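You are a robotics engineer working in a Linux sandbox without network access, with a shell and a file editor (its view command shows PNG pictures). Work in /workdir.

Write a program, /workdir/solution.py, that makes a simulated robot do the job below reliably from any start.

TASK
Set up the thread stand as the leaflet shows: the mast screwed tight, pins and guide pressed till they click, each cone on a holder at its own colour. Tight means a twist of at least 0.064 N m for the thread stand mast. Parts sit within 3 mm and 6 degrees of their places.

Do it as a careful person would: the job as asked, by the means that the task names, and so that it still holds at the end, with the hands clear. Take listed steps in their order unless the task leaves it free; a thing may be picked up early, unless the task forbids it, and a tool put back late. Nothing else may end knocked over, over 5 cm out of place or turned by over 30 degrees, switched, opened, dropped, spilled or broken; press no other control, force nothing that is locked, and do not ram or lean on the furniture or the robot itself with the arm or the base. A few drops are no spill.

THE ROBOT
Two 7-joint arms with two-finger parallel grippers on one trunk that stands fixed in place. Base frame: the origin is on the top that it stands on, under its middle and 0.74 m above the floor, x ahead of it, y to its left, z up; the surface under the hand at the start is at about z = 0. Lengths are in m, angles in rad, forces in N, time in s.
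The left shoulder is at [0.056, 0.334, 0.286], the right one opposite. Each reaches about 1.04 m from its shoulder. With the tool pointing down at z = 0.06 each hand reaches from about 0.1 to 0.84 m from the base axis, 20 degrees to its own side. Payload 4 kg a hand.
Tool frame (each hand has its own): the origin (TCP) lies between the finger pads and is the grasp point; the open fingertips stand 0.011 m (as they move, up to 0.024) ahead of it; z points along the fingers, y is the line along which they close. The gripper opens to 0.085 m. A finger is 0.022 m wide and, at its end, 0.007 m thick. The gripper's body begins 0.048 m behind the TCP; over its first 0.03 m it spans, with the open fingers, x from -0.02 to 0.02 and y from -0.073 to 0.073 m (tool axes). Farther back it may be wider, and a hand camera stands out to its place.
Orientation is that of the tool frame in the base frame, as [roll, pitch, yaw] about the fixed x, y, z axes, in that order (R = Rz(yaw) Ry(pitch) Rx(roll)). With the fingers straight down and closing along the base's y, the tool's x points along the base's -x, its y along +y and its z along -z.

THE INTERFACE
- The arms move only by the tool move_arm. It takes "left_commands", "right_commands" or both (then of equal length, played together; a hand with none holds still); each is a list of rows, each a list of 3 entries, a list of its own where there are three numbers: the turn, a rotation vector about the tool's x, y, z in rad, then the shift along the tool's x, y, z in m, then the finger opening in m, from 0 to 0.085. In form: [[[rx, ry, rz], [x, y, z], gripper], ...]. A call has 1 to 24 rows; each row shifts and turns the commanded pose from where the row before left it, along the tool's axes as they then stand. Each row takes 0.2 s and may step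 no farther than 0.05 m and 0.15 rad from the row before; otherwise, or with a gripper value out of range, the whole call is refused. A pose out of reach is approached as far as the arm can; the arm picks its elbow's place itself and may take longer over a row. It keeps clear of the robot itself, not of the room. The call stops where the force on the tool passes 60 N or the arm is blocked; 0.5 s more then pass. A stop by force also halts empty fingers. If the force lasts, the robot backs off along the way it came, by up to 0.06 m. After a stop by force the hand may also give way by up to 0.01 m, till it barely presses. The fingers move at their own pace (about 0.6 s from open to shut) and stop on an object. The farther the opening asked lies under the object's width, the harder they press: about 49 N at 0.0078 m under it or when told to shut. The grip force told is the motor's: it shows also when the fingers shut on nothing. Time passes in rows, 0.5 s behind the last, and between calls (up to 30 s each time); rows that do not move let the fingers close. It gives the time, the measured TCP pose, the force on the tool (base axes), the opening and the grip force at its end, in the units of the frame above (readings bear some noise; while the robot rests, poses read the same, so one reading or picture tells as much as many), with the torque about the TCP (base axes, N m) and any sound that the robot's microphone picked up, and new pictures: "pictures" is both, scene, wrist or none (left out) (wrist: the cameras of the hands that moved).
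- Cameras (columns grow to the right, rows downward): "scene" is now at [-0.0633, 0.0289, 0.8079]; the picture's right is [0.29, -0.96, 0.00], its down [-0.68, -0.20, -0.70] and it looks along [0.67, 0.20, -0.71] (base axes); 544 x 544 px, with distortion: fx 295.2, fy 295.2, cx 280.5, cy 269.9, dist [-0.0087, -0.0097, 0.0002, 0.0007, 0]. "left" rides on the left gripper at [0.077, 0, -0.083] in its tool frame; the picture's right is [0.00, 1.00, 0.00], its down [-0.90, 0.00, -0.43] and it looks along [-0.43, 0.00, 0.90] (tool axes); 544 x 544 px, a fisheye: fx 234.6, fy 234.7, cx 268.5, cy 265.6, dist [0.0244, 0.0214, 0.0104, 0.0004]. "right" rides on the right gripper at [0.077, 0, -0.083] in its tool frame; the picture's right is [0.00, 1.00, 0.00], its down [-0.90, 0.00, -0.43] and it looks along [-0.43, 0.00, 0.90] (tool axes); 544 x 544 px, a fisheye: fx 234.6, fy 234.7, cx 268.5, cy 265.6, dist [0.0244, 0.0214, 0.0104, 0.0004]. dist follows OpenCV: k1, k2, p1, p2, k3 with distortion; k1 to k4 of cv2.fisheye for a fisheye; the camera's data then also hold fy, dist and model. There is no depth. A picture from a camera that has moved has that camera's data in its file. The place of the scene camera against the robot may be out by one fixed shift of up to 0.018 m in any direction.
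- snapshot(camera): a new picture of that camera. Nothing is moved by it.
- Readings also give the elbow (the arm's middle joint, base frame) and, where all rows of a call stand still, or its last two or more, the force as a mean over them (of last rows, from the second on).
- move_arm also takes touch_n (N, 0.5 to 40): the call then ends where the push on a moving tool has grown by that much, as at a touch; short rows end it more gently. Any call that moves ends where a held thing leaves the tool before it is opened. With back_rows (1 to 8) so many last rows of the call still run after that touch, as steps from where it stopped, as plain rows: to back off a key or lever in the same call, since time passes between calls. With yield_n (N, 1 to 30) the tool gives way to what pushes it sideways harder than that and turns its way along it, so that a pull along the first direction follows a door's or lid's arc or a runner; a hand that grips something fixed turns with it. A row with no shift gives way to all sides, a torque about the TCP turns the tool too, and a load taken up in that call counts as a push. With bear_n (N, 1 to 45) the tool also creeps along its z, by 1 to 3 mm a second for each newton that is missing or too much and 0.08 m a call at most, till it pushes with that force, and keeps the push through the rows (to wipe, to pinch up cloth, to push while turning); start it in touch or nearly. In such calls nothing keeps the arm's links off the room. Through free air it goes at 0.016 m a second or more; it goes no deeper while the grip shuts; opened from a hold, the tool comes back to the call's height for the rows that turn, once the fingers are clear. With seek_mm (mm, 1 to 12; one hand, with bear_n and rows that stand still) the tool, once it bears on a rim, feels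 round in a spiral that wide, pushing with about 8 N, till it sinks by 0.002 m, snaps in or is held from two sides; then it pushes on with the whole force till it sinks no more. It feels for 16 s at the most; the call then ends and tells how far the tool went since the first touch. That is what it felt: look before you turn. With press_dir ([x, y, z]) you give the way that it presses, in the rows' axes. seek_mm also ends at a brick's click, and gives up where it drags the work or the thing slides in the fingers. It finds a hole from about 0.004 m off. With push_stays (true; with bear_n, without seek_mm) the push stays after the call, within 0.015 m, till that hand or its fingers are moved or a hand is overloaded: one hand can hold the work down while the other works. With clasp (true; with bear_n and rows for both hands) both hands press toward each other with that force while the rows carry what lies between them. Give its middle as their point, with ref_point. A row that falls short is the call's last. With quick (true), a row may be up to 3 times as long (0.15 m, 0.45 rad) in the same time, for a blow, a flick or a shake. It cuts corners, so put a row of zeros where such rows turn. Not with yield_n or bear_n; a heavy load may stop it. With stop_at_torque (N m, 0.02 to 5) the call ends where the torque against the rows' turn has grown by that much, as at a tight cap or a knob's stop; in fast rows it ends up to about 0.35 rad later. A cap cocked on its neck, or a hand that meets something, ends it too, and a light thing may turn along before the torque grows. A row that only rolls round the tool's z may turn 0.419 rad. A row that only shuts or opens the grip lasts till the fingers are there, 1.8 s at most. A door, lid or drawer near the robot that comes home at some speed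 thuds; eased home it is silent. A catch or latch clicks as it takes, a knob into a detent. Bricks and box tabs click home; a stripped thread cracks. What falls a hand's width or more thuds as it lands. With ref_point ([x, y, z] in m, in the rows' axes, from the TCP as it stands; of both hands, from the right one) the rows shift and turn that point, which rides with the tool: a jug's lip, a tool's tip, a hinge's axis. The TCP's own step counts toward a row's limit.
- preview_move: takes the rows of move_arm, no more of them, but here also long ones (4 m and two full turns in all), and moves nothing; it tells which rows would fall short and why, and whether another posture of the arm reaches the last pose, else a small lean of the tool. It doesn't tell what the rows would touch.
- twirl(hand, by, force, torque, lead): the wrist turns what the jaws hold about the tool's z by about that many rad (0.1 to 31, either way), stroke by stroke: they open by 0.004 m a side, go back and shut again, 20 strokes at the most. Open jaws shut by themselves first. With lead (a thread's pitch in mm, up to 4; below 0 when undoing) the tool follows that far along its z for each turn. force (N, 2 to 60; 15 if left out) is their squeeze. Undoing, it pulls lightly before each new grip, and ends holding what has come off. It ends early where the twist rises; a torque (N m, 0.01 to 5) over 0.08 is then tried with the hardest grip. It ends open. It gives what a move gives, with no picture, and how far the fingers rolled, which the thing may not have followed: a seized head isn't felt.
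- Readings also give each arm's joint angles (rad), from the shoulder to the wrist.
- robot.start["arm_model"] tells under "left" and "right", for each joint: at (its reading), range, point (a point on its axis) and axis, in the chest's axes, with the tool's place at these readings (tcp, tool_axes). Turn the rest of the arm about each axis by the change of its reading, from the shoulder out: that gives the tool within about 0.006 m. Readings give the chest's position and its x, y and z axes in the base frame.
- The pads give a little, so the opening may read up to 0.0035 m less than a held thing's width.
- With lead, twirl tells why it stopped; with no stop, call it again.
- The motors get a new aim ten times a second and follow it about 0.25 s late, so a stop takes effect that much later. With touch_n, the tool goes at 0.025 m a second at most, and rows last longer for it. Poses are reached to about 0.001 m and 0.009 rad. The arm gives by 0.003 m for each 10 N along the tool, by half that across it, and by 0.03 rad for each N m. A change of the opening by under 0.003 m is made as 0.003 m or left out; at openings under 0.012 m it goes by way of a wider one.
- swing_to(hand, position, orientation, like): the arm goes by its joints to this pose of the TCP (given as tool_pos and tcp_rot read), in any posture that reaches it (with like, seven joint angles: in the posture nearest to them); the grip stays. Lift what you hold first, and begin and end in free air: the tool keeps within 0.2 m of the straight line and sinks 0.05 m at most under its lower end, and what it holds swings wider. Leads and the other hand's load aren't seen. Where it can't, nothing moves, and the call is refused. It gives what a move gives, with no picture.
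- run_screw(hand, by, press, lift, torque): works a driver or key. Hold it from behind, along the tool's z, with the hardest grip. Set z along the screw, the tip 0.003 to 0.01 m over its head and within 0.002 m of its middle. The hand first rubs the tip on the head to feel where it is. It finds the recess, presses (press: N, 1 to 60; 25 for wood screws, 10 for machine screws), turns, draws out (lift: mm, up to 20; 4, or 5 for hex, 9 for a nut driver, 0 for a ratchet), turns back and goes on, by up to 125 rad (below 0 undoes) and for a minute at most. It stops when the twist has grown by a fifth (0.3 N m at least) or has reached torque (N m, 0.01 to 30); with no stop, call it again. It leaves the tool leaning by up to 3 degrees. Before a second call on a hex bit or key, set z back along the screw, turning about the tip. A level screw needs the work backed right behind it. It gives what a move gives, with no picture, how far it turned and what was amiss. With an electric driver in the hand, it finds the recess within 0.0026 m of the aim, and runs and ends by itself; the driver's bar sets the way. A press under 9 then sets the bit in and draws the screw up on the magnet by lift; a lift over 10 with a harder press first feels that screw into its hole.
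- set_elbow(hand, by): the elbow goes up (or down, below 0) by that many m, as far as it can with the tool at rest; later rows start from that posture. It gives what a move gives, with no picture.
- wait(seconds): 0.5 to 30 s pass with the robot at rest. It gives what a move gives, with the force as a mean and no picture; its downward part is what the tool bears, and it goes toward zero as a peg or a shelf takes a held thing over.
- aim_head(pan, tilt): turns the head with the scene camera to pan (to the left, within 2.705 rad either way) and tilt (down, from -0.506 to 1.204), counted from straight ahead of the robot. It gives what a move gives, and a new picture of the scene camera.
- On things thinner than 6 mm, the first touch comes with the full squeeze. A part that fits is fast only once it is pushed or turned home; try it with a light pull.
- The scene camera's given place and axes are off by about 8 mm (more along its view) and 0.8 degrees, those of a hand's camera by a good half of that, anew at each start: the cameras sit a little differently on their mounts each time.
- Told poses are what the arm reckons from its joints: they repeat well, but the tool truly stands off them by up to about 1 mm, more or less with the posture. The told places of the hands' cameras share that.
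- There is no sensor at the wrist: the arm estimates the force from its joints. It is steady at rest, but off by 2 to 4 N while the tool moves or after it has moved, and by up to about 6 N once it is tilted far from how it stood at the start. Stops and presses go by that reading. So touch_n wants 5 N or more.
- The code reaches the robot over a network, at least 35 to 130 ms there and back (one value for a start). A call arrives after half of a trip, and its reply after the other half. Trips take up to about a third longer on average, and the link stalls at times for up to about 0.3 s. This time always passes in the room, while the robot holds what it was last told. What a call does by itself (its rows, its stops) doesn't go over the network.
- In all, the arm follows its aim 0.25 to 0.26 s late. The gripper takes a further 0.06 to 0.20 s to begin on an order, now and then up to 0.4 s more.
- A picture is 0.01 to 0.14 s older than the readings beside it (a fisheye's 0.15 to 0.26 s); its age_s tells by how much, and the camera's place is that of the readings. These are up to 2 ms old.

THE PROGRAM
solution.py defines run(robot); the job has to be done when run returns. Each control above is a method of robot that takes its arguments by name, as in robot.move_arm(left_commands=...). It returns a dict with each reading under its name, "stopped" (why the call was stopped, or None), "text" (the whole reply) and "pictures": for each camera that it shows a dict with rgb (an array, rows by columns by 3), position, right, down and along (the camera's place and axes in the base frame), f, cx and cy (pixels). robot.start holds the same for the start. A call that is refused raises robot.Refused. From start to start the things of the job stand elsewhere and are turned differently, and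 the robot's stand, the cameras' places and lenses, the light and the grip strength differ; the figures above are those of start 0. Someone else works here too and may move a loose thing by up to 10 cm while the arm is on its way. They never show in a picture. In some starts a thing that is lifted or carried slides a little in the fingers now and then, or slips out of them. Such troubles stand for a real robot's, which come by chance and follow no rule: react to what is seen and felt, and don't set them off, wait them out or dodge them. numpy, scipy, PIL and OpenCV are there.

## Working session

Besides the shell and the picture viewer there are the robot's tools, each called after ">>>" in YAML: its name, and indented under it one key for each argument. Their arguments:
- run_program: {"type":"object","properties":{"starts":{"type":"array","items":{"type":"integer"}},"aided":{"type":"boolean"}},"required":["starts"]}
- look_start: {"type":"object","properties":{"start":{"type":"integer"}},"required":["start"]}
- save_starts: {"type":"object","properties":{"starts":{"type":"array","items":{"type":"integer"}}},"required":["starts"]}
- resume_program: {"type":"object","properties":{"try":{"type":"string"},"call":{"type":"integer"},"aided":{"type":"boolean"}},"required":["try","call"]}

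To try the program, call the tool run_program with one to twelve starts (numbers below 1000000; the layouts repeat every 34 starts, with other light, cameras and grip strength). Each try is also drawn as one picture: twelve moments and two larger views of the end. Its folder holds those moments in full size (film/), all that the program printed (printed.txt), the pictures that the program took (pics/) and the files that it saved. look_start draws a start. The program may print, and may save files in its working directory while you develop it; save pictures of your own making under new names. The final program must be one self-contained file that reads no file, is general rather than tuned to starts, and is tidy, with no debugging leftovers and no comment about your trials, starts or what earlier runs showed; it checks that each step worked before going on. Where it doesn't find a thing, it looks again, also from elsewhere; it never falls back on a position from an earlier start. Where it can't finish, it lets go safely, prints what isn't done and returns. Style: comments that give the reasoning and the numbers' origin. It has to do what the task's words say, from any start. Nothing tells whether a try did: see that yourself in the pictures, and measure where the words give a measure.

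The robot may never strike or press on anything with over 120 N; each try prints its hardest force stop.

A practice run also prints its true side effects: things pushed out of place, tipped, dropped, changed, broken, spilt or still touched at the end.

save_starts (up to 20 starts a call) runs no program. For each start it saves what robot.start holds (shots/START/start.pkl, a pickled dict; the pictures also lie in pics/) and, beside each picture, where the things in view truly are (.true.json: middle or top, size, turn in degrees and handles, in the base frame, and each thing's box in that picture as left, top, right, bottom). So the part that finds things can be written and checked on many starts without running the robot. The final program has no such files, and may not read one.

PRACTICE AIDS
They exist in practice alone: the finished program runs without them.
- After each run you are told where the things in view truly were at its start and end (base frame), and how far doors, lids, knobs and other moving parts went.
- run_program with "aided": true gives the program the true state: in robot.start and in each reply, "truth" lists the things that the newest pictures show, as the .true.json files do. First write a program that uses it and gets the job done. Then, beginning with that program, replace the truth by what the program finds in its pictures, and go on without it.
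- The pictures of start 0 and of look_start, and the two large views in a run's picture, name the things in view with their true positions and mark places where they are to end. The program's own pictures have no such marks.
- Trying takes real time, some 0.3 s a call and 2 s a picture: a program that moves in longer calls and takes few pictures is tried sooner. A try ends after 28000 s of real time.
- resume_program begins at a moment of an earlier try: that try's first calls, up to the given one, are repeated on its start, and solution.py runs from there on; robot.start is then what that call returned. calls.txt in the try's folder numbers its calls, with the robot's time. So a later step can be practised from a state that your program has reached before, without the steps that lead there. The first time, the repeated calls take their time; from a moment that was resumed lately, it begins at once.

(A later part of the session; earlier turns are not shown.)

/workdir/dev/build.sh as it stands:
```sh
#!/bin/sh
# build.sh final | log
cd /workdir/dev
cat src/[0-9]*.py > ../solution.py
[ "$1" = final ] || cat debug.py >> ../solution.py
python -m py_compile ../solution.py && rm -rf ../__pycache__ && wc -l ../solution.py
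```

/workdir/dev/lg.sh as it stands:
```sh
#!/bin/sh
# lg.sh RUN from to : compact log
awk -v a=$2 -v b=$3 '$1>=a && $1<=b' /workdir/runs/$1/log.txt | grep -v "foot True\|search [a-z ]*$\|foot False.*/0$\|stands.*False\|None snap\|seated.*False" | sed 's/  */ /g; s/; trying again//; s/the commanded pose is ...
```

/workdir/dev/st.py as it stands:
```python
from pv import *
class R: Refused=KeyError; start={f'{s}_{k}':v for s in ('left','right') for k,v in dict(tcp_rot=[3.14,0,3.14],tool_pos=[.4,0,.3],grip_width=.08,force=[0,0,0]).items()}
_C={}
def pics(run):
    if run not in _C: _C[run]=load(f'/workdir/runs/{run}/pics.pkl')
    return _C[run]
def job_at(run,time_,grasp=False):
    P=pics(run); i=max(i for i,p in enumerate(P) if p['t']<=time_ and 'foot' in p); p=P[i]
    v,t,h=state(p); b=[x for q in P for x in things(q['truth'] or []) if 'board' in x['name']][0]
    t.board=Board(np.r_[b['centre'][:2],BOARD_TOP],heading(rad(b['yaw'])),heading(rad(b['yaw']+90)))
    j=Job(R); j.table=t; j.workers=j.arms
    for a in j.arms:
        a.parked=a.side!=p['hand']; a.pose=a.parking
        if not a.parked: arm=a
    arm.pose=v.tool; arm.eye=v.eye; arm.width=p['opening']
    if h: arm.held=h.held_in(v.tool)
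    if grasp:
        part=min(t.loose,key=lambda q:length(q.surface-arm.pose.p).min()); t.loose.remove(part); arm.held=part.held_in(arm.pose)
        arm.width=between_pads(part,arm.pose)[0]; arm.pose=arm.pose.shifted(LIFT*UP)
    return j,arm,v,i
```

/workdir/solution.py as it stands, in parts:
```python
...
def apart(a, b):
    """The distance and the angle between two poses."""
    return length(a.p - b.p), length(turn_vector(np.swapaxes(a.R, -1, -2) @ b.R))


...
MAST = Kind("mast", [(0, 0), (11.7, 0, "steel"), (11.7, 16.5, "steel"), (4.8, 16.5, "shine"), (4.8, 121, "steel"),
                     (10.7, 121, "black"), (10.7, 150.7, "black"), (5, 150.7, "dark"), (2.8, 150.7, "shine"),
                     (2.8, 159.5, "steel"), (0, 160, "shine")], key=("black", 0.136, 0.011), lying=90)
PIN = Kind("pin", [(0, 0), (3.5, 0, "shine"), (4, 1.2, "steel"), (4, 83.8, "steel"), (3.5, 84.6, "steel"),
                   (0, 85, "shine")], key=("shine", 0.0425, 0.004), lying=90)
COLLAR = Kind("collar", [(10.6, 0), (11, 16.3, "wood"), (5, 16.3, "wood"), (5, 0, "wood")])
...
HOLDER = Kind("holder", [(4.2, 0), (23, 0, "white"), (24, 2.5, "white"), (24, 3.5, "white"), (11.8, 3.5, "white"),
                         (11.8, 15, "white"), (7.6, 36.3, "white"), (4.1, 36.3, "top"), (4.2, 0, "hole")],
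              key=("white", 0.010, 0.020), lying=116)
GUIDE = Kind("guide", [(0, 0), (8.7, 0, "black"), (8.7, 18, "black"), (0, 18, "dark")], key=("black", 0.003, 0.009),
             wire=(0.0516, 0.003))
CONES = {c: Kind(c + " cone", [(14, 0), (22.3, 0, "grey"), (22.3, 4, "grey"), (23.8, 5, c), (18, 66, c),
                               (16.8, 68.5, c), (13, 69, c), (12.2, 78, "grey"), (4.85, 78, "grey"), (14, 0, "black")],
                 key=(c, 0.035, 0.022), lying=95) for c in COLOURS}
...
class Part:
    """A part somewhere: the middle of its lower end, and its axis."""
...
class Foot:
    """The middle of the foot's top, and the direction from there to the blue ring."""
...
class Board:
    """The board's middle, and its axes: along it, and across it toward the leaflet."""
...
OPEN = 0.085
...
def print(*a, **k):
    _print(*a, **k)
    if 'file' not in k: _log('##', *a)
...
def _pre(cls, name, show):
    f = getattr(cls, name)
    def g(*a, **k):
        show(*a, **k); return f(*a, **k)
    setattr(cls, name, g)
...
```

>>> run_program:
  starts: [105,114,115,116,117,118,119,120,121,122,123,124]

```text
start 105: the program ran to its end; ended at 973 s after 634 calls; force stops 0; side effects: none; picture: runs/025_start105/film.png
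truly, at the start (base frame, m): thread stand foot middle [0.494, -0.064, 0.023], turned -133.0 degrees; cone holder middle [0.609, 0.089, 0.027], turned -97.0 degrees; red thread cone middle [0.423, 0.065, 0.048], turned 138.0 degrees; cone holder middle [0.502, 0.222, 0.025], turned 43.0 degrees; yellow thread cone middle [0.372, 0.173, 0.048], turned 137.0 degrees; cone holder middle [0.399, 0.268, 0.027], turned 115.0 degrees; blue thread cone middle [0.347, 0.089, 0.048], turned 137.0 degrees; thread stand mast middle [0.803, -0.121, 0.089], turned 137.0 degrees; spool pin middle [0.682, -0.008, 0.052], turned 137.0 degrees; spool pin middle [0.721, -0.044, 0.052], turned 137.0 degrees; spool pin middle [0.76, -0.08, 0.052], turned 137.0 degrees; thread guide middle [0.693, -0.157, 0.018], turned 137.0 degrees; thread stand leaflet middle [0.29, -0.254, 0.133], turned 143.0 degrees; thread stand project board middle [0.521, -0.034, 0.013], turned 137.0 degrees
truly, at the end (base frame, m): thread stand foot middle [0.494, -0.063, 0.023], turned -133.0 degrees; cone holder middle [0.456, -0.028, 0.049], turned -30.0 degrees; red thread cone middle [0.544, -0.049, 0.074], turned -84.0 degrees; yellow thread cone middle [0.456, -0.028, 0.074], turned -27.0 degrees; cone holder middle [0.544, -0.048, 0.049], turned 133.0 degrees; blue thread cone middle [0.483, -0.115, 0.074], turned 83.0 degrees; thread stand mast middle [0.494, -0.063, 0.105], turned 95.0 degrees; spool pin middle [0.456, -0.028, 0.063], turned 93.0 degrees; spool pin middle [0.544, -0.048, 0.063], turned -60.0 degrees; spool pin middle [0.482, -0.114, 0.063], turned -152.0 degrees; thread guide middle [0.494, -0.063, 0.184], turned -38.0 degrees
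truly, parts that move: blue gift box right front ear turns from 90 (shut) to 0 (open) degrees: -0 at the start, -0 to -0 on the way, -0 at the end
the thread stand is set up

start 114: the program ran to its end; ended at 1024 s after 644 calls; force stops 0; side effects: none; picture: runs/025_start114/film.png
truly, at the start (base frame, m): thread stand foot middle [0.51, -0.064, 0.023], turned 41.0 degrees; cone holder middle [0.562, 0.077, 0.027], turned 121.0 degrees; red thread cone middle [0.46, 0.095, 0.048], turned -8.0 degrees; cone holder middle [0.481, 0.18, 0.027], turned 135.0 degrees; yellow thread cone middle [0.279, 0.254, 0.02], turned 26.0 degrees; cone holder middle [0.42, 0.225, 0.027], turned -166.0 degrees; blue thread cone middle [0.311, 0.092, 0.048], turned 46.0 degrees; thread stand mast middle [0.801, -0.135, 0.089], turned 135.0 degrees; spool pin middle [0.684, -0.018, 0.052], turned 135.0 degrees; spool pin middle [0.722, -0.056, 0.052], turned 135.0 degrees; spool pin middle [0.759, -0.093, 0.052], turned 135.0 degrees; thread guide middle [0.678, -0.213, 0.018], turned 142.0 degrees; thread stand leaflet middle [0.327, -0.272, 0.133], turned 133.0 degrees; thread stand project board middle [0.522, -0.04, 0.013], turned 135.0 degrees
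truly, at the end (base frame, m): thread stand foot middle [0.51, -0.064, 0.023], turned 41.0 degrees; cone holder middle [0.459, -0.074, 0.049], turned -28.0 degrees; red thread cone middle [0.46, -0.074, 0.074], turned -123.0 degrees; cone holder middle [0.544, -0.103, 0.049], turned 104.0 degrees; yellow thread cone middle [0.544, -0.102, 0.074], turned 145.0 degrees; blue thread cone middle [0.526, -0.016, 0.074], turned -128.0 degrees; thread stand mast middle [0.51, -0.064, 0.105], turned 95.0 degrees; spool pin middle [0.544, -0.103, 0.063], turned -159.0 degrees; spool pin middle [0.459, -0.074, 0.063], turned 106.0 degrees; spool pin middle [0.526, -0.015, 0.063], turned 33.0 degrees; thread guide middle [0.51, -0.064, 0.184], turned -57.0 degrees; thread stand leaflet middle [0.327, -0.272, 0.133], turned 133.0 degrees
truly, parts that move: blue gift box right front ear turns from 90 (shut) to 0 (open) degrees: -0 at the start, -0 to -0 on the way, -0 at the end
the thread stand is set up

start 115: the program ran to its end; ended at 1005 s after 632 calls; force stops 0; side effects: none; picture: runs/025_start115/film.png
truly, at the start (base frame, m): thread stand foot middle [0.513, -0.032, 0.023], turned 133.0 degrees; cone holder middle [0.533, 0.132, 0.027], turned 133.0 degrees; red thread cone middle [0.435, 0.121, 0.048], turned 133.0 degrees; cone holder middle [0.487, 0.206, 0.027], turned 124.0 degrees; yellow thread cone middle [0.302, 0.158, 0.048], turned 163.0 degrees; cone holder middle [0.369, 0.219, 0.027], turned -136.0 degrees; blue thread cone middle [0.34, 0.063, 0.048], turned 74.0 degrees; thread stand mast middle [0.789, -0.135, 0.089], turned 133.0 degrees; spool pin middle [0.676, -0.015, 0.052], turned 133.0 degrees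; spool pin middle [0.713, -0.054, 0.052], turned 133.0 degrees; spool pin middle [0.749, -0.092, 0.052], turned 133.0 degrees; thread guide middle [0.609, -0.18, 0.018], turned -60.0 degrees; thread stand leaflet middle [0.295, -0.275, 0.133], turned 125.0 degrees; thread stand project board middle [0.513, -0.032, 0.013], turned 133.0 degrees
truly, at the end (base frame, m): thread stand foot middle [0.513, -0.031, 0.023], turned 133.0 degrees; cone holder middle [0.525, -0.082, 0.049], turned -136.0 degrees; red thread cone middle [0.525, -0.082, 0.074], turned 19.0 degrees; cone holder middle [0.551, 0.004, 0.049], turned -63.0 degrees; yellow thread cone middle [0.55, 0.004, 0.074], turned -33.0 degrees; cone holder middle [0.464, -0.016, 0.049], turned 170.0 degrees; blue thread cone middle [0.464, -0.016, 0.074], turned -63.0 degrees; thread stand mast middle [0.513, -0.031, 0.105], turned 92.0 degrees; spool pin middle [0.551, 0.004, 0.063], turned 7.0 degrees; spool pin middle [0.525, -0.082, 0.063], turned 151.0 degrees; spool pin middle [0.463, -0.016, 0.063], turned 19.0 degrees; thread guide middle [0.513, -0.031, 0.184], turned 102.0 degrees; thread stand leaflet middle [0.295, -0.275, 0.133], turned 125.0 degrees
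truly, parts that move: blue gift box right front ear turns from 90 (shut) to 0 (open) degrees: -0 at the start, -0 to -0 on the way, -0 at the end
the red cone slipped out of the fingers; trying again
the thread stand is set up

start 116: the program ran to its end; ended at 1036 s after 691 calls; force stops 0; side effects: none; picture: runs/025_start116/film.png
truly, at the start (base frame, m): thread stand foot middle [0.44, -0.032, 0.023], turned 41.0 degrees; cone holder middle [0.572, 0.139, 0.027], turned -135.0 degrees; red thread cone middle [0.412, 0.143, 0.048], turned 137.0 degrees; cone holder middle [0.481, 0.193, 0.027], turned 178.0 degrees; yellow thread cone middle [0.306, 0.255, 0.044], turned -100.0 degrees; cone holder middle [0.393, 0.333, 0.024], turned 24.0 degrees; blue thread cone middle [0.326, 0.129, 0.048], turned 131.0 degrees; thread stand mast middle [0.781, -0.092, 0.089], turned 137.0 degrees; spool pin middle [0.661, 0.021, 0.052], turned 137.0 degrees; spool pin middle [0.699, -0.015, 0.052], turned 137.0 degrees; spool pin middle [0.738, -0.051, 0.052], turned 137.0 degrees; thread guide middle [0.639, -0.135, 0.018], turned 27.0 degrees; thread stand leaflet middle [0.271, -0.259, 0.133], turned 125.0 degrees; thread stand project board middle [0.499, -0.005, 0.013], turned 137.0 degrees
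truly, at the end (base frame, m): thread stand foot middle [0.44, -0.032, 0.023], turned 41.0 degrees; cone holder middle [0.39, -0.041, 0.049], turned -105.0 degrees; red thread cone middle [0.39, -0.041, 0.074], turned 83.0 degrees; yellow thread cone middle [0.473, -0.071, 0.074], turned -44.0 degrees; cone holder middle [0.474, -0.071, 0.049], turned -20.0 degrees; blue thread cone middle [0.457, 0.017, 0.074], turned 129.0 degrees; thread stand mast middle [0.44, -0.032, 0.105], turned 135.0 degrees; spool pin middle [0.474, -0.072, 0.063], turned -86.0 degrees; spool pin middle [0.458, 0.017, 0.063], turned 34.0 degrees; thread guide middle [0.44, -0.032, 0.184], turned 116.0 degrees
truly, parts that move: blue gift box right front ear turns from 90 (shut) to 0 (open) degrees: -0 at the start, -0 to -0 on the way, -0 at the end
the blue cone slipped out of the fingers; trying again
the blue cone slipped out of the fingers; trying again
the guide slipped out of the fingers; trying again
the thread stand is set up

start 117: the program ran to its end; ended at 883 s after 563 calls; force stops 0; side effects: none; picture: runs/025_start117/film.png
truly, at the start (base frame, m): thread stand foot middle [0.455, 0.236, 0.023], turned 180.0 degrees; cone holder middle [0.369, 0.379, 0.027], turned -177.0 degrees; red thread cone middle [0.291, 0.285, 0.048], turned 180.0 degrees; cone holder middle [0.181, 0.412, 0.025], turned 120.0 degrees; yellow thread cone middle [0.136, 0.246, 0.044], turned -85.0 degrees; cone holder middle [0.158, 0.331, 0.027], turned 102.0 degrees; blue thread cone middle [0.245, 0.208, 0.048], turned 180.0 degrees; thread stand mast middle [0.722, 0.364, 0.089], turned 180.0 degrees; spool pin middle [0.557, 0.365, 0.052], turned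 180.0 degrees; spool pin middle [0.61, 0.364, 0.052], turned 180.0 degrees; spool pin middle [0.663, 0.364, 0.052], turned 180.0 degrees; thread guide middle [0.67, 0.228, 0.018], turned -88.0 degrees; thread stand leaflet middle [0.462, -0.083, 0.133], turned -179.0 degrees; thread stand project board middle [0.455, 0.236, 0.013], turned 180.0 degrees
truly, at the end (base frame, m): thread stand foot middle [0.455, 0.236, 0.023], turned 180.0 degrees; red thread cone middle [0.501, 0.208, 0.074], turned 137.0 degrees; cone holder middle [0.455, 0.288, 0.049], turned 150.0 degrees; yellow thread cone middle [0.456, 0.288, 0.074], turned 48.0 degrees; cone holder middle [0.5, 0.209, 0.049], turned 134.0 degrees; blue thread cone middle [0.409, 0.209, 0.074], turned 102.0 degrees; thread stand mast middle [0.455, 0.236, 0.105], turned 57.0 degrees; spool pin middle [0.41, 0.209, 0.063], turned 54.0 degrees; thread guide middle [0.455, 0.236, 0.184], turned 38.0 degrees
truly, parts that move: blue gift box right front ear turns from 90 (shut) to 0 (open) degrees: -0 at the start, -0 to -0 on the way, -0 at the end
the thread stand is set up

start 118: the program ran to its end; ended at 1060 s after 691 calls; force stops 0; side effects: none; picture: runs/025_start118/film.png
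truly, at the start (base frame, m): thread stand foot middle [0.523, -0.042, 0.023], turned 135.0 degrees; cone holder middle [0.585, 0.14, 0.025], turned -176.0 degrees; red thread cone middle [0.459, 0.086, 0.048], turned 9.0 degrees; cone holder middle [0.504, 0.192, 0.027], turned 90.0 degrees; yellow thread cone middle [0.354, 0.194, 0.048], turned -179.0 degrees; cone holder middle [0.412, 0.267, 0.027], turned -123.0 degrees; blue thread cone middle [0.333, 0.087, 0.048], turned 14.0 degrees; thread stand mast middle [0.803, -0.138, 0.089], turned 135.0 degrees; spool pin middle [0.686, -0.021, 0.052], turned 135.0 degrees; spool pin middle [0.723, -0.059, 0.052], turned 135.0 degrees; spool pin middle [0.761, -0.096, 0.052], turned 135.0 degrees; thread guide middle [0.67, -0.158, 0.018], turned 83.0 degrees; thread stand leaflet middle [0.295, -0.231, 0.133], turned 136.0 degrees; thread stand project board middle [0.523, -0.042, 0.013], turned 135.0 degrees
truly, at the end (base frame, m): thread stand foot middle [0.524, -0.042, 0.023], turned 135.0 degrees; cone holder middle [0.475, -0.029, 0.049], turned 82.0 degrees; red thread cone middle [0.539, -0.092, 0.074], turned -9.0 degrees; cone holder middle [0.538, -0.092, 0.049], turned 35.0 degrees; yellow thread cone middle [0.562, -0.004, 0.074], turned -21.0 degrees; cone holder middle [0.562, -0.005, 0.049], turned -80.0 degrees; blue thread cone middle [0.475, -0.029, 0.074], turned -106.0 degrees; thread stand mast middle [0.524, -0.042, 0.105], turned 95.0 degrees; spool pin middle [0.538, -0.092, 0.063], turned 154.0 degrees; spool pin middle [0.474, -0.029, 0.063], turned 85.0 degrees; thread guide middle [0.524, -0.042, 0.184], turned -116.0 degrees
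truly, parts that move: blue gift box right front ear turns from 90 (shut) to 0 (open) degrees: -0 at the start, -0 to -0 on the way, -0 at the end
the yellow cone slipped out of the fingers; trying again
the blue cone slipped out of the fingers; trying again
the thread stand is set up

start 119: the program ran to its end; ended at 990 s after 653 calls; force stops 0; side effects: none; picture: runs/025_start119/film.png
truly, at the start (base frame, m): thread stand foot middle [0.506, -0.107, 0.023], turned 32.0 degrees; cone holder middle [0.608, 0.083, 0.027], turned 31.0 degrees; red thread cone middle [0.487, 0.105, 0.048], turned -61.0 degrees; cone holder middle [0.462, 0.195, 0.027], turned -135.0 degrees; yellow thread cone middle [0.383, 0.161, 0.048], turned 135.0 degrees; cone holder middle [0.393, 0.253, 0.025], turned -62.0 degrees; blue thread cone middle [0.341, 0.09, 0.048], turned -69.0 degrees; thread stand mast middle [0.806, -0.146, 0.089], turned 135.0 degrees; spool pin middle [0.689, -0.029, 0.052], turned 135.0 degrees; spool pin middle [0.726, -0.066, 0.052], turned 135.0 degrees; spool pin middle [0.764, -0.104, 0.052], turned 135.0 degrees; thread guide middle [0.695, -0.179, 0.018], turned 135.0 degrees; thread stand leaflet middle [0.312, -0.278, 0.133], turned 128.0 degrees; thread stand project board middle [0.526, -0.05, 0.013], turned 135.0 degrees
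truly, at the end (base frame, m): thread stand foot middle [0.506, -0.107, 0.023], turned 30.0 degrees; cone holder middle [0.532, -0.062, 0.049], turned -143.0 degrees; red thread cone middle [0.455, -0.107, 0.074], turned 173.0 degrees; cone holder middle [0.531, -0.152, 0.049], turned -117.0 degrees; yellow thread cone middle [0.531, -0.151, 0.074], turned 129.0 degrees; cone holder middle [0.454, -0.106, 0.049], turned 140.0 degrees; blue thread cone middle [0.532, -0.063, 0.074], turned 95.0 degrees; thread stand mast middle [0.506, -0.107, 0.105], turned 166.0 degrees; spool pin middle [0.532, -0.152, 0.063], turned -100.0 degrees; spool pin middle [0.454, -0.106, 0.063], turned 33.0 degrees; spool pin middle [0.532, -0.062, 0.063], turned 45.0 degrees; thread guide middle [0.506, -0.107, 0.184], turned -63.0 degrees; thread stand leaflet middle [0.312, -0.278, 0.133], turned 128.0 degrees
truly, parts that move: blue gift box right front ear turns from 90 (shut) to 0 (open) degrees: -0 at the start, -0 to -0 on the way, -0 at the end
the blue cone is not where it was; trying again
the thread stand is set up

start 120: the program ran to its end; ended at 993 s after 640 calls; force stops 0; side effects: none; picture: runs/025_start120/film.png
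truly, at the start (base frame, m): thread stand foot middle [0.506, -0.018, 0.023], turned 128.0 degrees; cone holder middle [0.592, 0.134, 0.025], turned -11.0 degrees; red thread cone middle [0.419, 0.147, 0.048], turned 39.0 degrees; cone holder middle [0.484, 0.195, 0.027], turned -81.0 degrees; yellow thread cone middle [0.361, 0.197, 0.048], turned -87.0 degrees; cone holder middle [0.392, 0.269, 0.027], turned 135.0 degrees; blue thread cone middle [0.318, 0.12, 0.048], turned 135.0 degrees; thread stand mast middle [0.767, -0.103, 0.089], turned 135.0 degrees; spool pin middle [0.688, -0.023, 0.052], turned 135.0 degrees; spool pin middle [0.725, -0.061, 0.052], turned 135.0 degrees; thread guide middle [0.656, -0.136, 0.018], turned 135.0 degrees; thread stand leaflet middle [0.257, -0.212, 0.133], turned 141.0 degrees; thread stand project board middle [0.488, -0.007, 0.013], turned 135.0 degrees
truly, at the end (base frame, m): thread stand foot middle [0.506, -0.018, 0.023], turned 128.0 degrees; red thread cone middle [0.513, -0.069, 0.074], turned 21.0 degrees; cone holder middle [0.513, -0.069, 0.049], turned 165.0 degrees; yellow thread cone middle [0.546, 0.013, 0.074], turned 63.0 degrees; cone holder middle [0.458, 0.001, 0.049], turned -64.0 degrees; blue thread cone middle [0.458, 0.0, 0.074], turned -39.0 degrees; thread stand mast middle [0.506, -0.018, 0.105], turned 97.0 degrees; spool pin middle [0.547, 0.014, 0.063], turned -115.0 degrees; spool pin middle [0.513, -0.069, 0.063], turned -172.0 degrees; spool pin middle [0.458, 0.001, 0.063], turned 19.0 degrees; thread guide middle [0.506, -0.018, 0.184], turned -64.0 degrees
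truly, parts that move: blue gift box right front ear turns from 90 (shut) to 0 (open) degrees: -0 at the start, -0 to -0 on the way, -0 at the end
the blue cone slipped out of the fingers; trying again
the thread stand is set up

start 121: the program ran to its end; ended at 983 s after 613 calls; force stops 0; side effects: none; picture: runs/025_start121/film.png
truly, at the start (base frame, m): thread stand foot middle [0.472, -0.048, 0.023], turned -45.0 degrees; cone holder middle [0.581, 0.128, 0.027], turned 13.0 degrees; red thread cone middle [0.405, 0.144, 0.048], turned 135.0 degrees; cone holder middle [0.537, 0.197, 0.024], turned -164.0 degrees; yellow thread cone middle [0.342, 0.224, 0.048], turned 0.0 degrees; cone holder middle [0.367, 0.309, 0.025], turned 55.0 degrees; blue thread cone middle [0.318, 0.12, 0.048], turned 135.0 degrees; thread stand mast middle [0.767, -0.103, 0.089], turned 135.0 degrees; spool pin middle [0.651, 0.014, 0.052], turned 135.0 degrees; spool pin middle [0.688, -0.023, 0.052], turned 135.0 degrees; spool pin middle [0.725, -0.061, 0.052], turned 135.0 degrees; thread guide middle [0.669, -0.16, 0.018], turned 43.0 degrees; thread stand leaflet middle [0.268, -0.253, 0.133], turned 128.0 degrees; thread stand project board middle [0.488, -0.007, 0.013], turned 135.0 degrees
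truly, at the end (base frame, m): thread stand foot middle [0.473, -0.048, 0.023], turned -45.0 degrees; cone holder middle [0.436, -0.085, 0.049], turned 103.0 degrees; red thread cone middle [0.46, 0.001, 0.074], turned -63.0 degrees; cone holder middle [0.46, 0.002, 0.049], turned 32.0 degrees; yellow thread cone middle [0.436, -0.085, 0.074], turned -52.0 degrees; cone holder middle [0.522, -0.062, 0.049], turned 123.0 degrees; blue thread cone middle [0.522, -0.062, 0.074], turned 141.0 degrees; thread stand mast middle [0.473, -0.048, 0.105], turned 95.0 degrees; spool pin middle [0.436, -0.085, 0.063], turned 164.0 degrees; spool pin middle [0.46, 0.002, 0.063], turned 91.0 degrees; spool pin middle [0.523, -0.061, 0.063], turned -123.0 degrees; thread guide middle [0.473, -0.048, 0.184], turned -154.0 degrees
truly, parts that move: blue gift box right front ear turns from 90 (shut) to 0 (open) degrees: -0 at the start, -0 to -0 on the way, -0 at the end; blue gift box right side turns from 90 (shut) to 0 (open) degrees: -0 at the start, -0 to -0 on the way, -0 at the end
the thread stand is set up

start 122: the program ran to its end; ended at 975 s after 596 calls; force stops 0; side effects: none; picture: runs/025_start122/film.png
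truly, at the start (base frame, m): thread stand foot middle [0.44, -0.086, 0.023], turned 85.0 degrees; cone holder middle [0.619, 0.015, 0.027], turned 106.0 degrees; red thread cone middle [0.507, 0.057, 0.048], turned 93.0 degrees; cone holder middle [0.646, 0.131, 0.027], turned 167.0 degrees; yellow thread cone middle [0.543, 0.209, 0.048], turned 90.0 degrees; cone holder middle [0.628, 0.241, 0.027], turned 170.0 degrees; blue thread cone middle [0.44, 0.189, 0.048], turned 62.0 degrees; thread stand mast middle [0.623, -0.306, 0.089], turned 90.0 degrees; spool pin middle [0.624, -0.141, 0.052], turned 90.0 degrees; spool pin middle [0.624, -0.194, 0.052], turned 90.0 degrees; spool pin middle [0.624, -0.247, 0.052], turned 90.0 degrees; thread guide middle [0.522, -0.251, 0.018], turned 90.0 degrees; thread stand project board middle [0.494, -0.041, 0.013], turned 90.0 degrees; thread stand leaflet middle [0.161, -0.024, 0.133], turned 90.0 degrees
truly, at the end (base frame, m): thread stand foot middle [0.44, -0.086, 0.023], turned 85.0 degrees; cone holder middle [0.493, -0.09, 0.049], turned -93.0 degrees; red thread cone middle [0.412, -0.13, 0.074], turned 27.0 degrees; cone holder middle [0.411, -0.129, 0.049], turned -55.0 degrees; yellow thread cone middle [0.492, -0.091, 0.074], turned -156.0 degrees; cone holder middle [0.418, -0.04, 0.049], turned -159.0 degrees; blue thread cone middle [0.418, -0.04, 0.074], turned -123.0 degrees; thread stand mast middle [0.44, -0.086, 0.105], turned -105.0 degrees; spool pin middle [0.418, -0.04, 0.063], turned -98.0 degrees; spool pin middle [0.411, -0.129, 0.063], turned 24.0 degrees; spool pin middle [0.492, -0.09, 0.063], turned 144.0 degrees; thread guide middle [0.44, -0.086, 0.184], turned -108.0 degrees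; blue gift box right back ear middle [0.38, -0.682, 0.002], turned to 0.0 degrees (shut 90.0, open 0.0); blue gift box right lid wing middle [0.291, -0.693, 0.002], turned to 0.0 degrees (shut 90.0, open 0.0); cologne carton middle [0.49, -0.595, 0.012], turned 176.0 degrees; blue gift box right side middle [0.47, -0.682, 0.002], turned to -0.0 degrees (shut 90.0, open 0.0)
truly, parts that move: blue gift box right back ear turns from 90 (shut) to 0 (open) degrees: 0 at the start, 0 to 0 on the way, 0 at the end; blue gift box right lid wing turns from 90 (shut) to 0 (open) degrees: 0 at the start, 0 to 0 on the way, 0 at the end; blue gift box right side turns from 90 (shut) to 0 (open) degrees: -0 at the start, -0 to -0 on the way, -0 at the end; blue gift box right front ear turns from 90 (shut) to 0 (open) degrees: -0 at the start, -0 to -0 on the way, -0 at the end
the thread stand is set up

start 123: the program ran to its end; ended at 977 s after 623 calls; force stops 0; side effects: none; picture: runs/025_start123/film.png
truly, at the start (base frame, m): thread stand foot middle [0.51, -0.036, 0.023], turned 50.0 degrees; cone holder middle [0.549, 0.137, 0.027], turned 150.0 degrees; red thread cone middle [0.445, 0.12, 0.048], turned -31.0 degrees; cone holder middle [0.448, 0.213, 0.027], turned 135.0 degrees; yellow thread cone middle [0.284, 0.271, 0.021], turned -158.0 degrees; cone holder middle [0.392, 0.303, 0.027], turned -175.0 degrees; blue thread cone middle [0.318, 0.12, 0.048], turned 135.0 degrees; thread stand mast middle [0.767, -0.103, 0.089], turned 135.0 degrees; spool pin middle [0.651, 0.014, 0.052], turned 135.0 degrees; spool pin middle [0.688, -0.023, 0.052], turned 135.0 degrees; spool pin middle [0.725, -0.061, 0.052], turned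 135.0 degrees; thread guide middle [0.651, -0.173, 0.018], turned 92.0 degrees; thread stand leaflet middle [0.256, -0.225, 0.133], turned 141.0 degrees; thread stand project board middle [0.488, -0.007, 0.013], turned 135.0 degrees
truly, at the end (base frame, m): thread stand foot middle [0.51, -0.036, 0.023], turned 50.0 degrees; cone holder middle [0.519, 0.016, 0.049], turned 2.0 degrees; red thread cone middle [0.461, -0.055, 0.074], turned -133.0 degrees; cone holder middle [0.461, -0.054, 0.049], turned -5.0 degrees; yellow thread cone middle [0.55, -0.069, 0.074], turned -152.0 degrees; cone holder middle [0.55, -0.069, 0.049], turned -13.0 degrees; blue thread cone middle [0.519, 0.016, 0.074], turned -27.0 degrees; thread stand mast middle [0.51, -0.036, 0.105], turned 94.0 degrees; spool pin middle [0.55, -0.069, 0.063], turned -133.0 degrees; spool pin middle [0.462, -0.054, 0.063], turned 115.0 degrees; spool pin middle [0.519, 0.015, 0.063], turned -3.0 degrees; thread guide middle [0.51, -0.036, 0.184], turned -105.0 degrees
truly, parts that move: blue gift box right front ear turns from 90 (shut) to 0 (open) degrees: -0 at the start, -0 to -0 on the way, -0 at the end
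the thread stand is set up

start 124: the program ran to its end; ended at 909 s after 601 calls; force stops 0; side effects: none; picture: runs/025_start124/film.png
truly, at the start (base frame, m): thread stand foot middle [0.502, -0.077, 0.023], turned -27.0 degrees; cone holder middle [0.585, 0.085, 0.027], turned -16.0 degrees; red thread cone middle [0.437, 0.112, 0.048], turned 137.0 degrees; cone holder middle [0.465, 0.176, 0.027], turned 37.0 degrees; yellow thread cone middle [0.346, 0.192, 0.048], turned -38.0 degrees; cone holder middle [0.426, 0.247, 0.027], turned -25.0 degrees; blue thread cone middle [0.322, 0.084, 0.048], turned 110.0 degrees; thread stand mast middle [0.806, -0.122, 0.089], turned 137.0 degrees; spool pin middle [0.686, -0.009, 0.052], turned 137.0 degrees; spool pin middle [0.725, -0.046, 0.052], turned 137.0 degrees; spool pin middle [0.763, -0.082, 0.052], turned 137.0 degrees; thread guide middle [0.696, -0.159, 0.018], turned 137.0 degrees; thread stand leaflet middle [0.315, -0.263, 0.133], turned 134.0 degrees; thread stand project board middle [0.524, -0.036, 0.013], turned 137.0 degrees
truly, at the end (base frame, m): thread stand foot middle [0.503, -0.076, 0.023], turned -28.0 degrees; cone holder middle [0.475, -0.032, 0.049], turned -10.0 degrees; red thread cone middle [0.476, -0.032, 0.074], turned 22.0 degrees; cone holder middle [0.555, -0.074, 0.049], turned 175.0 degrees; yellow thread cone middle [0.479, -0.122, 0.074], turned -33.0 degrees; cone holder middle [0.478, -0.122, 0.049], turned -8.0 degrees; blue thread cone middle [0.555, -0.073, 0.074], turned 175.0 degrees; thread stand mast middle [0.503, -0.076, 0.105], turned 167.0 degrees; spool pin middle [0.479, -0.122, 0.063], turned -159.0 degrees;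 spool pin middle [0.475, -0.032, 0.063], turned 47.0 degrees; spool pin middle [0.554, -0.074, 0.063], turned -62.0 degrees; thread guide middle [0.503, -0.076, 0.184], turned -50.0 degrees
truly, parts that move: blue gift box right front ear turns from 90 (shut) to 0 (open) degrees: -0 at the start, -0 to -0 on the way, -0 at the end
the thread stand is set up
```

```bash
cd /workdir/dev && grep -n "FIND" ../runs/024_start105/log.txt | head -1; awk '$1>=395 && $1<=420' ../runs/024_start105/log.txt | cut -c1-150; grep -n -A3 -B2 "left the tool" ../runs/024_start105/calls.txt | cut -c1-170; sed -n 218,226p ../runs/024_start105/calls.txt | cut -c1-120
cat > mkresume.py <<'E'
# mkresume.py RUN TIME : append a hook to solution.py that restores what the program knew at the FIND after that time
from st import *
import re,subprocess
run,T=sys.argv[1],float(sys.argv[2]); P=pics(run)
m=[m for l in open(f'/workdir/runs/{run}/log.txt') if (m:=re.match(r'\s*([\d.]+) FIND .* hint (\[.*\]) call (\d+) pic (\d+)',l)) and float(m[1])>=T][0]
p=P[int(m[4])]; L=lambda x:[L(y) for y in x] if isinstance(x,(list,tuple)) else x.tolist() if hasattr(x,'tolist') else x
eyes={q['hand']:L([q['mount'],q['gain']]) for q in P[:int(m[4])+1] if 'mount' in q}
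S=dict(eyes=eyes,hint=[x/1000 for x in eval(m[2])],**{k:L(p[k]) for k in('foot','loose','collars','done','board')})
subprocess.run(['./build.sh','log'])
open('/workdir/solution.py','a').write(f'''
_ST = {S!r}
def _restore(j):
    K = {{k.name: k for k in [MAST, PIN, COLLAR, HOLDER, GUIDE, *CONES.values()]}}; A = np.array; t = j.table
    mk = lambda x: Part(K[x[0]], A(x[1]), A(x[2]))
    t.foot = Foot(A(_ST['foot'][0]), _ST['foot'][1]); t.board = Board(*map(A, _ST['board']))
    t.loose = [mk(x) for x in _ST['loose']]; t.collars = [mk(x) for x in _ST['collars']]; t.done = [(K[a], b) for a, b in _ST['done']]
    for a in j.arms:
        a.eye.mount, a.eye.gain = map(A, _ST['eyes'][a.side]); a.parked = bool(apart(a.pose, a.parking)[0] < 0.01); a.opening = round(min(a.width, OPEN), 3)
    j.workers = list(j.arms); j.hint = A(_ST['hint']); _S['n'] = 0
_pre(Job, 'work', _restore)
''')
print('resume at call',m[3],'time',m[1],[x[0] for x in S['loose']],S['done'])
E
python mkresume.py 024_start105 416
```

```text
51: 417.8 FIND pin hint [649.7, -67.7, 310.6] call 221 pic 26
 401.1   foot True [0.4, 0.3] 0.97/0.97/77
 401.1   locate ([0.9, 1.3, -0.0], 0.0) fit 0.84/0.71/49
 409.2   locate ([-0.0, 0.1, -0.0], 0.0) fit 0.85/0.75/117
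 411.2   shut 0.008
 412.9   took right width 0.008 slant 15 held [18.5, -0.0, 79.0] [-0.261  0.    -0.965]
 412.9   route top 0.349 rows 88
 416.9   call 220 move_arm stopped in row 4 (right hand): the held thing left the tool; the commanded pose is now the measured one thud 
 416.9 ## the pin slipped out of the fingers; trying again
 417.8 FIND pin hint [649.7, -67.7, 310.6] call 221 pic 26
218 413.3 s preview_move
219 415.7 s move_arm
220 416.9 s move_arm
221 417.8 s move_arm
222 417.9 s preview_move
223 420.3 s move_arm
224 421.8 s move_arm
225 424.0 s move_arm
226 425.1 s wait
2028 ../solution.py
resume at call 221 time 417.8 ['blue cone', 'red cone', 'yellow cone', 'holder', 'holder', 'holder', 'guide', 'pin'] [['mast', None], ['pin', 'blue']]
```

>>> resume_program:
  try: "024_start105"
  call: 221

```text
start 105: the program ran to its end; ended at 1680 s after 911 calls; force stops 0; side effects: none; picture: runs/026_start105/film.png
truly, at the start (base frame, m): thread stand foot middle [0.494, -0.064, 0.023], turned -133.0 degrees; cone holder middle [0.609, 0.089, 0.027], turned -97.0 degrees; red thread cone middle [0.423, 0.065, 0.048], turned 138.0 degrees; cone holder middle [0.502, 0.222, 0.025], turned 43.0 degrees; yellow thread cone middle [0.372, 0.173, 0.048], turned 137.0 degrees; cone holder middle [0.399, 0.268, 0.027], turned 115.0 degrees; blue thread cone middle [0.347, 0.089, 0.048], turned 137.0 degrees; thread stand mast middle [0.803, -0.121, 0.089], turned 137.0 degrees; spool pin middle [0.682, -0.008, 0.052], turned 137.0 degrees; spool pin middle [0.721, -0.044, 0.052], turned 137.0 degrees; spool pin middle [0.76, -0.08, 0.052], turned 137.0 degrees; thread guide middle [0.693, -0.157, 0.018], turned 137.0 degrees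; thread stand leaflet middle [0.29, -0.254, 0.133], turned 143.0 degrees; thread stand project board middle [0.521, -0.034, 0.013], turned 137.0 degrees
truly, at the end (base frame, m): thread stand foot middle [0.494, -0.064, 0.023], turned -133.0 degrees; cone holder middle [0.609, 0.089, 0.027], turned -97.0 degrees; red thread cone middle [0.423, 0.065, 0.048], turned 138.0 degrees; cone holder middle [0.502, 0.222, 0.025], turned 44.0 degrees; yellow thread cone middle [0.372, 0.173, 0.048], turned 137.0 degrees; cone holder middle [0.399, 0.268, 0.027], turned 115.0 degrees; blue thread cone middle [0.347, 0.088, 0.048], turned 137.0 degrees; thread stand mast middle [0.494, -0.064, 0.105], turned 168.0 degrees; spool pin middle [0.544, -0.048, 0.063], turned 47.0 degrees; spool pin middle [0.512, -0.08, 0.024], turned -11.0 degrees; spool pin middle [0.483, -0.115, 0.063], turned -154.0 degrees; thread guide middle [0.693, -0.158, 0.018], turned 137.0 degrees
truly, parts that move: blue gift box right front ear turns from 90 (shut) to 0 (open) degrees: -0 at the start, -0 to -0 on the way, -0 at the end; blue gift box right side turns from 90 (shut) to 0 (open) degrees: -0 at the start, -0 to -0 on the way, -0 at the end; blue gift box right back ear turns from 90 (shut) to 0 (open) degrees: 0 at the start, 0 to 0 on the way, 0 at the end; blue gift box right lid wing turns from 90 (shut) to 0 (open) degrees: 0 at the start, 0 to 0 on the way, 0 at the end
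the pin at red is not on its seat; trying again
the pin slipped out of the fingers; trying again
the pin at red is not on its seat; trying again
the pin is out of reach; trying again
the pin is out of reach; trying again
a pin was not found; trying again
the pin is out of reach; trying again
a pin was not found; trying again
the pin is out of reach; trying again
a pin was not found; trying again
the pin is out of reach; trying again
a pin was not found; trying again
giving up: too many goes at one step
not done: pin at yellow, holder at blue, holder at red, holder at yellow, blue cone, red cone, yellow cone, guide
```

```bash
cd /workdir/dev && cat ../runs/02[345]_*/log.txt | awk '/TAKE/{k=$3} /route top/{z=$4; b=(z<0.2)?"<.20":(z<0.25)?"<.25":(z<0.3)?"<.30":">.30"; n[k" "b]++} END{for(x in n) print x,n[x]}' | sort | awk '{a[$1]=a[$1]" "$2":"$3} END{for(k in a) print k,a[k]}'; grep -h -B1 "left the tool" ../runs/02[345]_*/log.txt | grep -v "^--" | cut -c1-75 | sed 's/  */ /g' | paste - - | cut -c1-170
```

```text
guide  <.20:2 <.25:27 >.30:8
red  <.20:21 <.25:1 <.30:14
yellow  <.20:16 <.25:13 <.30:9 >.30:2
pin  <.20:46 <.25:2 <.30:48 >.30:12
mast  <.25:22 <.30:2 >.30:13
holder  <.20:36 <.25:38 <.30:13 >.30:22
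blue  <.20:27 <.25:8 <.30:4 >.30:1
 572.4 shut 0.0228	 574.2 call 323 move_arm stopped in row 5 (right hand): the held thing le
 860.1 shut 0.0392	 862.1 call 513 move_arm stopped in row 6 (left hand): the held thing lef
 160.5 shut 0.022	 162.1 call 113 move_arm stopped in row 6 (right hand): the held thing le
 653.2 route top 0.223 rows 76	 656.6 call 391 move_arm stopped in row 4 (left hand): the held thing lef
 865.4 shut 0.0384	 866.9 call 545 move_arm stopped in row 5 (left hand): the held thing lef
 712.6 route top 0.193 rows 41	 714.7 call 416 move_arm stopped in row 5 (right hand): the held thing le
 878.3 route top 0.200 rows 24	 881.6 call 535 move_arm stopped in row 6 (left hand): the held thing lef
 412.9 route top 0.349 rows 88	 416.9 call 220 move_arm stopped in row 4 (right hand): the held thing le
 764.9 shut 0.0393	 766.7 call 453 move_arm stopped in row 5 (right hand): the held thing le
 184.2 route top 0.212 rows 20	 184.7 call 122 move_arm stopped in row 1 (right hand): the held thing le
 853.6 route top 0.258 rows 33	 856.4 call 524 move_arm stopped in row 1 (right hand): the held thing le
 756.9 route top 0.199 rows 75	 758.4 call 484 move_arm stopped in row 4 (right hand): the held thing le
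 791.4 route top 0.255 rows 62	 797.3 call 517 move_arm stopped in row 16 (right hand): the held thing l
 958.6 shut 0.018	 960.3 call 628 move_arm stopped in row 6 (right hand): the held thing le
 799.4 route top 0.201 rows 35	 801.0 call 496 move_arm stopped in row 4 (left hand): the held thing lef
 905.1 route top 0.199 rows 60	 906.6 call 576 move_arm stopped in row 4 (left hand): the held thing lef
 729.2 shut 0.0393	 730.9 call 450 move_arm stopped in row 6 (left hand): the held thing lef
```

```bash
cd /workdir/dev; ./lg.sh 026_start105 0 1000 190 | head -80
```

```text
 0.0 FIND pin hint [649.7, -67.7, 310.6] call 0 pic 0
 440.0 search pin | pin [627.9, -5.9, 13.0] tilt 90.0
 440.0 TAKE pin [627.9, -5.9, 13.0] tilt 90.0 call 14 pic 2 real 527
 461.1 locate ([3.2, -2.3, -0.0], 90.0) fit 0.97/0.97/76
 472.3 locate ([-0.6, 0.5, 0.0], 90.0) fit 0.88/0.91/97
 477.5 lower 7 False at [616.1, 25.4, 34.6] push 4.5 click False
 479.4 shut 0.008
 481.2 took left width 0.008 slant 38 held [48.1, 0.0, 65.5] [-0.788 -0. -0.615]
 481.2 route top 0.136 rows 66
 491.3 load pic 4 moved [0.0, 0.0, 0.0] 0.0 deg support 0.19 -> 0.19/0
 502.6 lower 7 True at [549.1, -44.8, 29.7] push 2.1 click False
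 511.5 lower 7 True at [542.2, -42.0, 31.4] push 0.4 click False
 519.6 lower 7 True at [542.5, -40.5, 31.6] push 2.7 click False
 528.5 lower 7 True at [541.9, -42.8, 31.5] push -0.6 click False
 533.4 lower 7 True at [540.3, -41.5, 31.4] push 0.5 click False
 542.1 lower 7 True at [542.8, -41.9, 31.4] push 2.5 click False
 547.1 lower 7 True at [539.7, -42.5, 31.3] push 1.2 click False
 553.6 lower 7 True at [542.0, -43.0, 31.4] push 1.3 click False
 563.2 lower 7 True at [541.1, -40.1, 31.4] push 2.0 click False
 572.6 lower 7 True at [543.5, -39.9, 31.2] push 0.1 click False
 579.2 lower 7 True at [539.4, -43.5, 31.2] push 0.8 click False
 588.0 lower 7 True at [542.4, -44.8, 31.1] push 1.4 click False
 598.4 lower 7 True at [541.9, -38.9, 19.8] push 0.1 click False
 606.1 press 23.7 at [541.4, -41.8, 19.1] click False
 609.1 PRESS HOME pin at red call 160
 623.5 lower 7 False at [546.2, -45.8, 123.9] push -2.1 click False
 624.7 ## the pin at red is not on its seat
 626.1 FIND pin hint [545.8, -45.7, 62.8] call 173 pic 6
 637.3 search pin | pin [523.1, -50.8, 36.6] tilt 87.3
 637.3 TAKE pin [523.1, -50.8, 36.6] tilt 87.3 call 182 pic 8 real 816
 647.0 locate ([2.2, -1.1, 2.4], 84.5) fit 1.00/1.00/84
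 656.0 locate ([-0.5, 0.2, 0.6], 84.7) fit 0.65/0.68/97
 661.2 lower 7 False at [527.3, -14.6, 47.2] push -0.8 click False
 663.2 shut 0.0076
 664.8 took left width 0.0076 slant 46 held [46.2, 0.0, 66.2] [-0.621 -0. -0.784]
 664.8 route top 0.138 rows 73
 675.5 load pic 10 moved [0.0, 0.0, 0.0] 0.0 deg support 0.25 -> 0.25/16
 685.9 lower 7 True at [549.0, -47.6, 39.1] push 0.4 click False
 694.9 call 226 move_arm stopped in row 6 (left hand): the held thing left the tool;  thud 
 694.9 ## the pin slipped out of the fingers
 696.7 PRESS HOME pin at red call 227
 711.6 lower 7 False at [545.6, -46.1, 124.1] push 1.6 click False
 712.8 ## the pin at red is not on its seat
 714.1 FIND pin hint [545.9, -45.6, 62.8] call 241 pic 12
 725.4 search pin | pin [512.6, -84.6, 41.2] tilt 87.8
 725.4 TAKE pin [681.9, -8.7, 51.5] tilt 0.0 call 250 pic 14 real 901
 737.8 locate ([2.8, 2.8, -0.0], 0.0) fit 0.77/0.66/44
 744.1 locate ([-0.4, -0.1, 0.0], 0.0) fit 0.74/0.59/105
 745.6 shut 0.008
 747.1 took left width 0.008 slant 8 held [-9.8, -0.0, 79.7] [ 0.136 0. -0.991]
 747.1 route top 0.198 rows 40
 757.3 load pic 16 moved [0.0, 0.0, 0.0] 0.0 deg support 0.08 -> 0.08/12
 768.8 lower 7 True at [550.8, -54.9, 32.3] push 0.7 click False
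 777.8 lower 7 True at [545.4, -52.4, 31.4] push -0.6 click False
 782.9 lower 7 True at [544.1, -53.4, 31.4] push 0.1 click False
 791.8 lower 7 True at [545.8, -50.5, 31.4] push -1.5 click False
 799.0 lower 7 True at [545.6, -53.3, 31.3] push 0.7 click False
 807.7 lower 7 True at [543.7, -51.7, 31.4] push 0.5 click False
 815.3 lower 7 True at [546.7, -51.1, 31.1] push 0.6 click False
 824.0 lower 7 True at [544.0, -50.6, 30.7] push 0.4 click False
 833.0 lower 7 True at [544.4, -54.1, 31.3] push 1.5 click False
 838.9 lower 7 True at [542.5, -53.1, 31.3] push 0.8 click False
 847.5 lower 7 True at [546.8, -50.6, 31.1] push 1.3 click False
 857.2 lower 7 True at [544.2, -48.4, 24.3] push 1.3 click False
 861.1 press 9.1 at [544.1, -48.6, 20.5] click True
 863.6 ## the pin is out of reach
 873.1 FIND pin hint [681.9, -8.7, 51.5] call 373 pic 17
 943.9 search pin | pin [511.8, -79.0, 25.0] tilt 90.0
 943.9 ## the pin is out of reach
 947.3 FIND pin hint [681.9, -8.7, 51.5] call 425 pic 25
```

```bash
cd /workdir/dev && grep -o "'eyes': {[^}]*}" ../solution.py | sed 's/\(\.[0-9][0-9][0-9][0-9]\)[0-9]*/\1/g'; grep calibrated ../runs/024_start105/log.txt ../runs/025_start105/log.txt | cut -c1-150
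```

```text
'eyes': {'left': [[0.0, 0.0, 0.0, 0.0, 0.0, 0.0], [1.0, 1.0, 1.0]], 'right': [[0.0053, 0.0012, 0.0069, 0.0022, -0.0069, 0.0101], [1.1924, 1.2145, 1.2284]]}
../runs/024_start105/log.txt:  54.1 calibrated [2.3, -0.1, 3.6, -6.7, 5.5, 4.3] share 0.95 [493.1, -64.3, 21.0]
../runs/024_start105/log.txt:  94.2 calibrated [5.4, 1.2, 7.0, 2.3, -6.9, 10.2] share 0.95 [494.5, -63.2, 21.0]
../runs/025_start105/log.txt:  57.5 calibrated [2.7, -0.7, 3.6, -9.1, 4.6, 4.3] share 0.95 [493.1, -64.2, 21.0]
../runs/025_start105/log.txt:  99.4 calibrated [5.0, 0.2, 6.9, -1.8, -5.8, 10.3] share 0.94 [494.5, -63.1, 21.0]
```

```bash
cd /workdir/dev && sed -i "s/for q in P\[:int(m\[4\])+1\] if 'mount' in q}/for q in P if 'mount' in q}/" mkresume.py && python mkresume.py 024_start105 416 && grep -o "'eyes': {[^}]*}" ../solution.py | sed 's/\(\.[0-9][0-9][0-9][0-9]\)[0-9]*/\1/g'
```

```text
2028 ../solution.py
resume at call 221 time 417.8 ['blue cone', 'red cone', 'yellow cone', 'holder', 'holder', 'holder', 'guide', 'pin'] [['mast', None], ['pin', 'blue']]
'eyes': {'left': [[0.0023, -5.8743e-05, 0.0036, -0.0066, 0.0054, 0.0043], [1.0979, 1.1162, 1.1115]], 'right': [[0.0053, 0.0012, 0.0069, 0.0022, -0.0069, 0.0101], [1.1924, 1.2145, 1.2284]]}
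```

>>> resume_program:
  try: "024_start105"
  call: 221

```text
start 105: the program ran to its end; ended at 966 s after 403 calls; force stops 0; side effects: none; picture: runs/027_start105/film.png
truly, at the start (base frame, m): thread stand foot middle [0.494, -0.064, 0.023], turned -133.0 degrees; cone holder middle [0.609, 0.089, 0.027], turned -97.0 degrees; red thread cone middle [0.423, 0.065, 0.048], turned 138.0 degrees; cone holder middle [0.502, 0.222, 0.025], turned 43.0 degrees; yellow thread cone middle [0.372, 0.173, 0.048], turned 137.0 degrees; cone holder middle [0.399, 0.268, 0.027], turned 115.0 degrees; blue thread cone middle [0.347, 0.089, 0.048], turned 137.0 degrees; thread stand mast middle [0.803, -0.121, 0.089], turned 137.0 degrees; spool pin middle [0.682, -0.008, 0.052], turned 137.0 degrees; spool pin middle [0.721, -0.044, 0.052], turned 137.0 degrees; spool pin middle [0.76, -0.08, 0.052], turned 137.0 degrees; thread guide middle [0.693, -0.157, 0.018], turned 137.0 degrees; thread stand leaflet middle [0.29, -0.254, 0.133], turned 143.0 degrees; thread stand project board middle [0.521, -0.034, 0.013], turned 137.0 degrees
truly, at the end (base frame, m): thread stand foot middle [0.494, -0.063, 0.023], turned -133.0 degrees; cone holder middle [0.456, -0.028, 0.049], turned -78.0 degrees; red thread cone middle [0.544, -0.048, 0.074], turned -84.0 degrees; yellow thread cone middle [0.456, -0.029, 0.074], turned -27.0 degrees; cone holder middle [0.544, -0.048, 0.049], turned 133.0 degrees; blue thread cone middle [0.483, -0.115, 0.074], turned 83.0 degrees; thread stand mast middle [0.494, -0.063, 0.105], turned 168.0 degrees; spool pin middle [0.456, -0.028, 0.063], turned 83.0 degrees; spool pin middle [0.483, -0.114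, 0.063], turned -154.0 degrees; thread guide middle [0.494, -0.063, 0.184], turned 95.0 degrees
the thread stand is set up
```

```bash
cd /workdir/dev; ./lg.sh 027_start105 0 560 150 | head -24; ./build.sh final; grep -c "_ST\|_log\|pickle\|open(" ../solution.py
```

```text
 0.0 FIND pin hint [649.7, -67.7, 310.6] call 0 pic 0
 441.8 search pin | pin [627.8, -5.7, 13.0] tilt 90.0
 441.8 TAKE pin [627.8, -5.7, 13.0] tilt 90.0 call 14 pic 2 real 19
 463.4 locate ([-0.6, -2.6, -0.0], 90.0) fit 0.83/0.83/78
 475.4 locate ([-0.6, 2.0, 0.0], 90.0) fit 0.96/0.99/98
 480.5 lower 7 False at [611.3, 26.4, 34.3] push 4.7 click False
 482.5 shut 0.008
 484.2 took left width 0.008 slant 38 held [48.2, 0.0, 65.7] [-0.786 -0. -0.619]
 484.2 route top 0.136 rows 66
 494.4 load pic 4 moved [0.0, 0.0, 0.0] 0.0 deg support 0.48 -> 0.48/0
 505.3 lower 7 True at [552.1, -49.0, 32.3] push 3.4 click False
 511.2 lower 7 True at [544.0, -47.4, 23.8] push 0.5 click False
 515.0 press 8.4 at [543.9, -47.5, 20.8] click True
 517.5 TAKE pin [681.9, -8.7, 51.5] tilt 0.0 call 69 pic 5 real 114
 523.9 locate ([-0.4, 0.8, -0.0], 0.0) fit 0.85/0.65/47
 531.1 locate ([0.1, -0.2, 0.0], 0.0) fit 0.90/0.76/109
 532.4 shut 0.008
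 534.0 took left width 0.008 slant 8 held [-9.1, 0.0, 79.3] [ 0.14 0. -0.99]
 534.0 route top 0.197 rows 25
 542.5 load pic 7 moved [0.0, 0.0, 0.0] 0.0 deg support 0.79 -> 0.79/12
 552.2 lower 7 True at [447.1, -29.7, 30.9] push 0.3 click False
1937 ../solution.py
1
```

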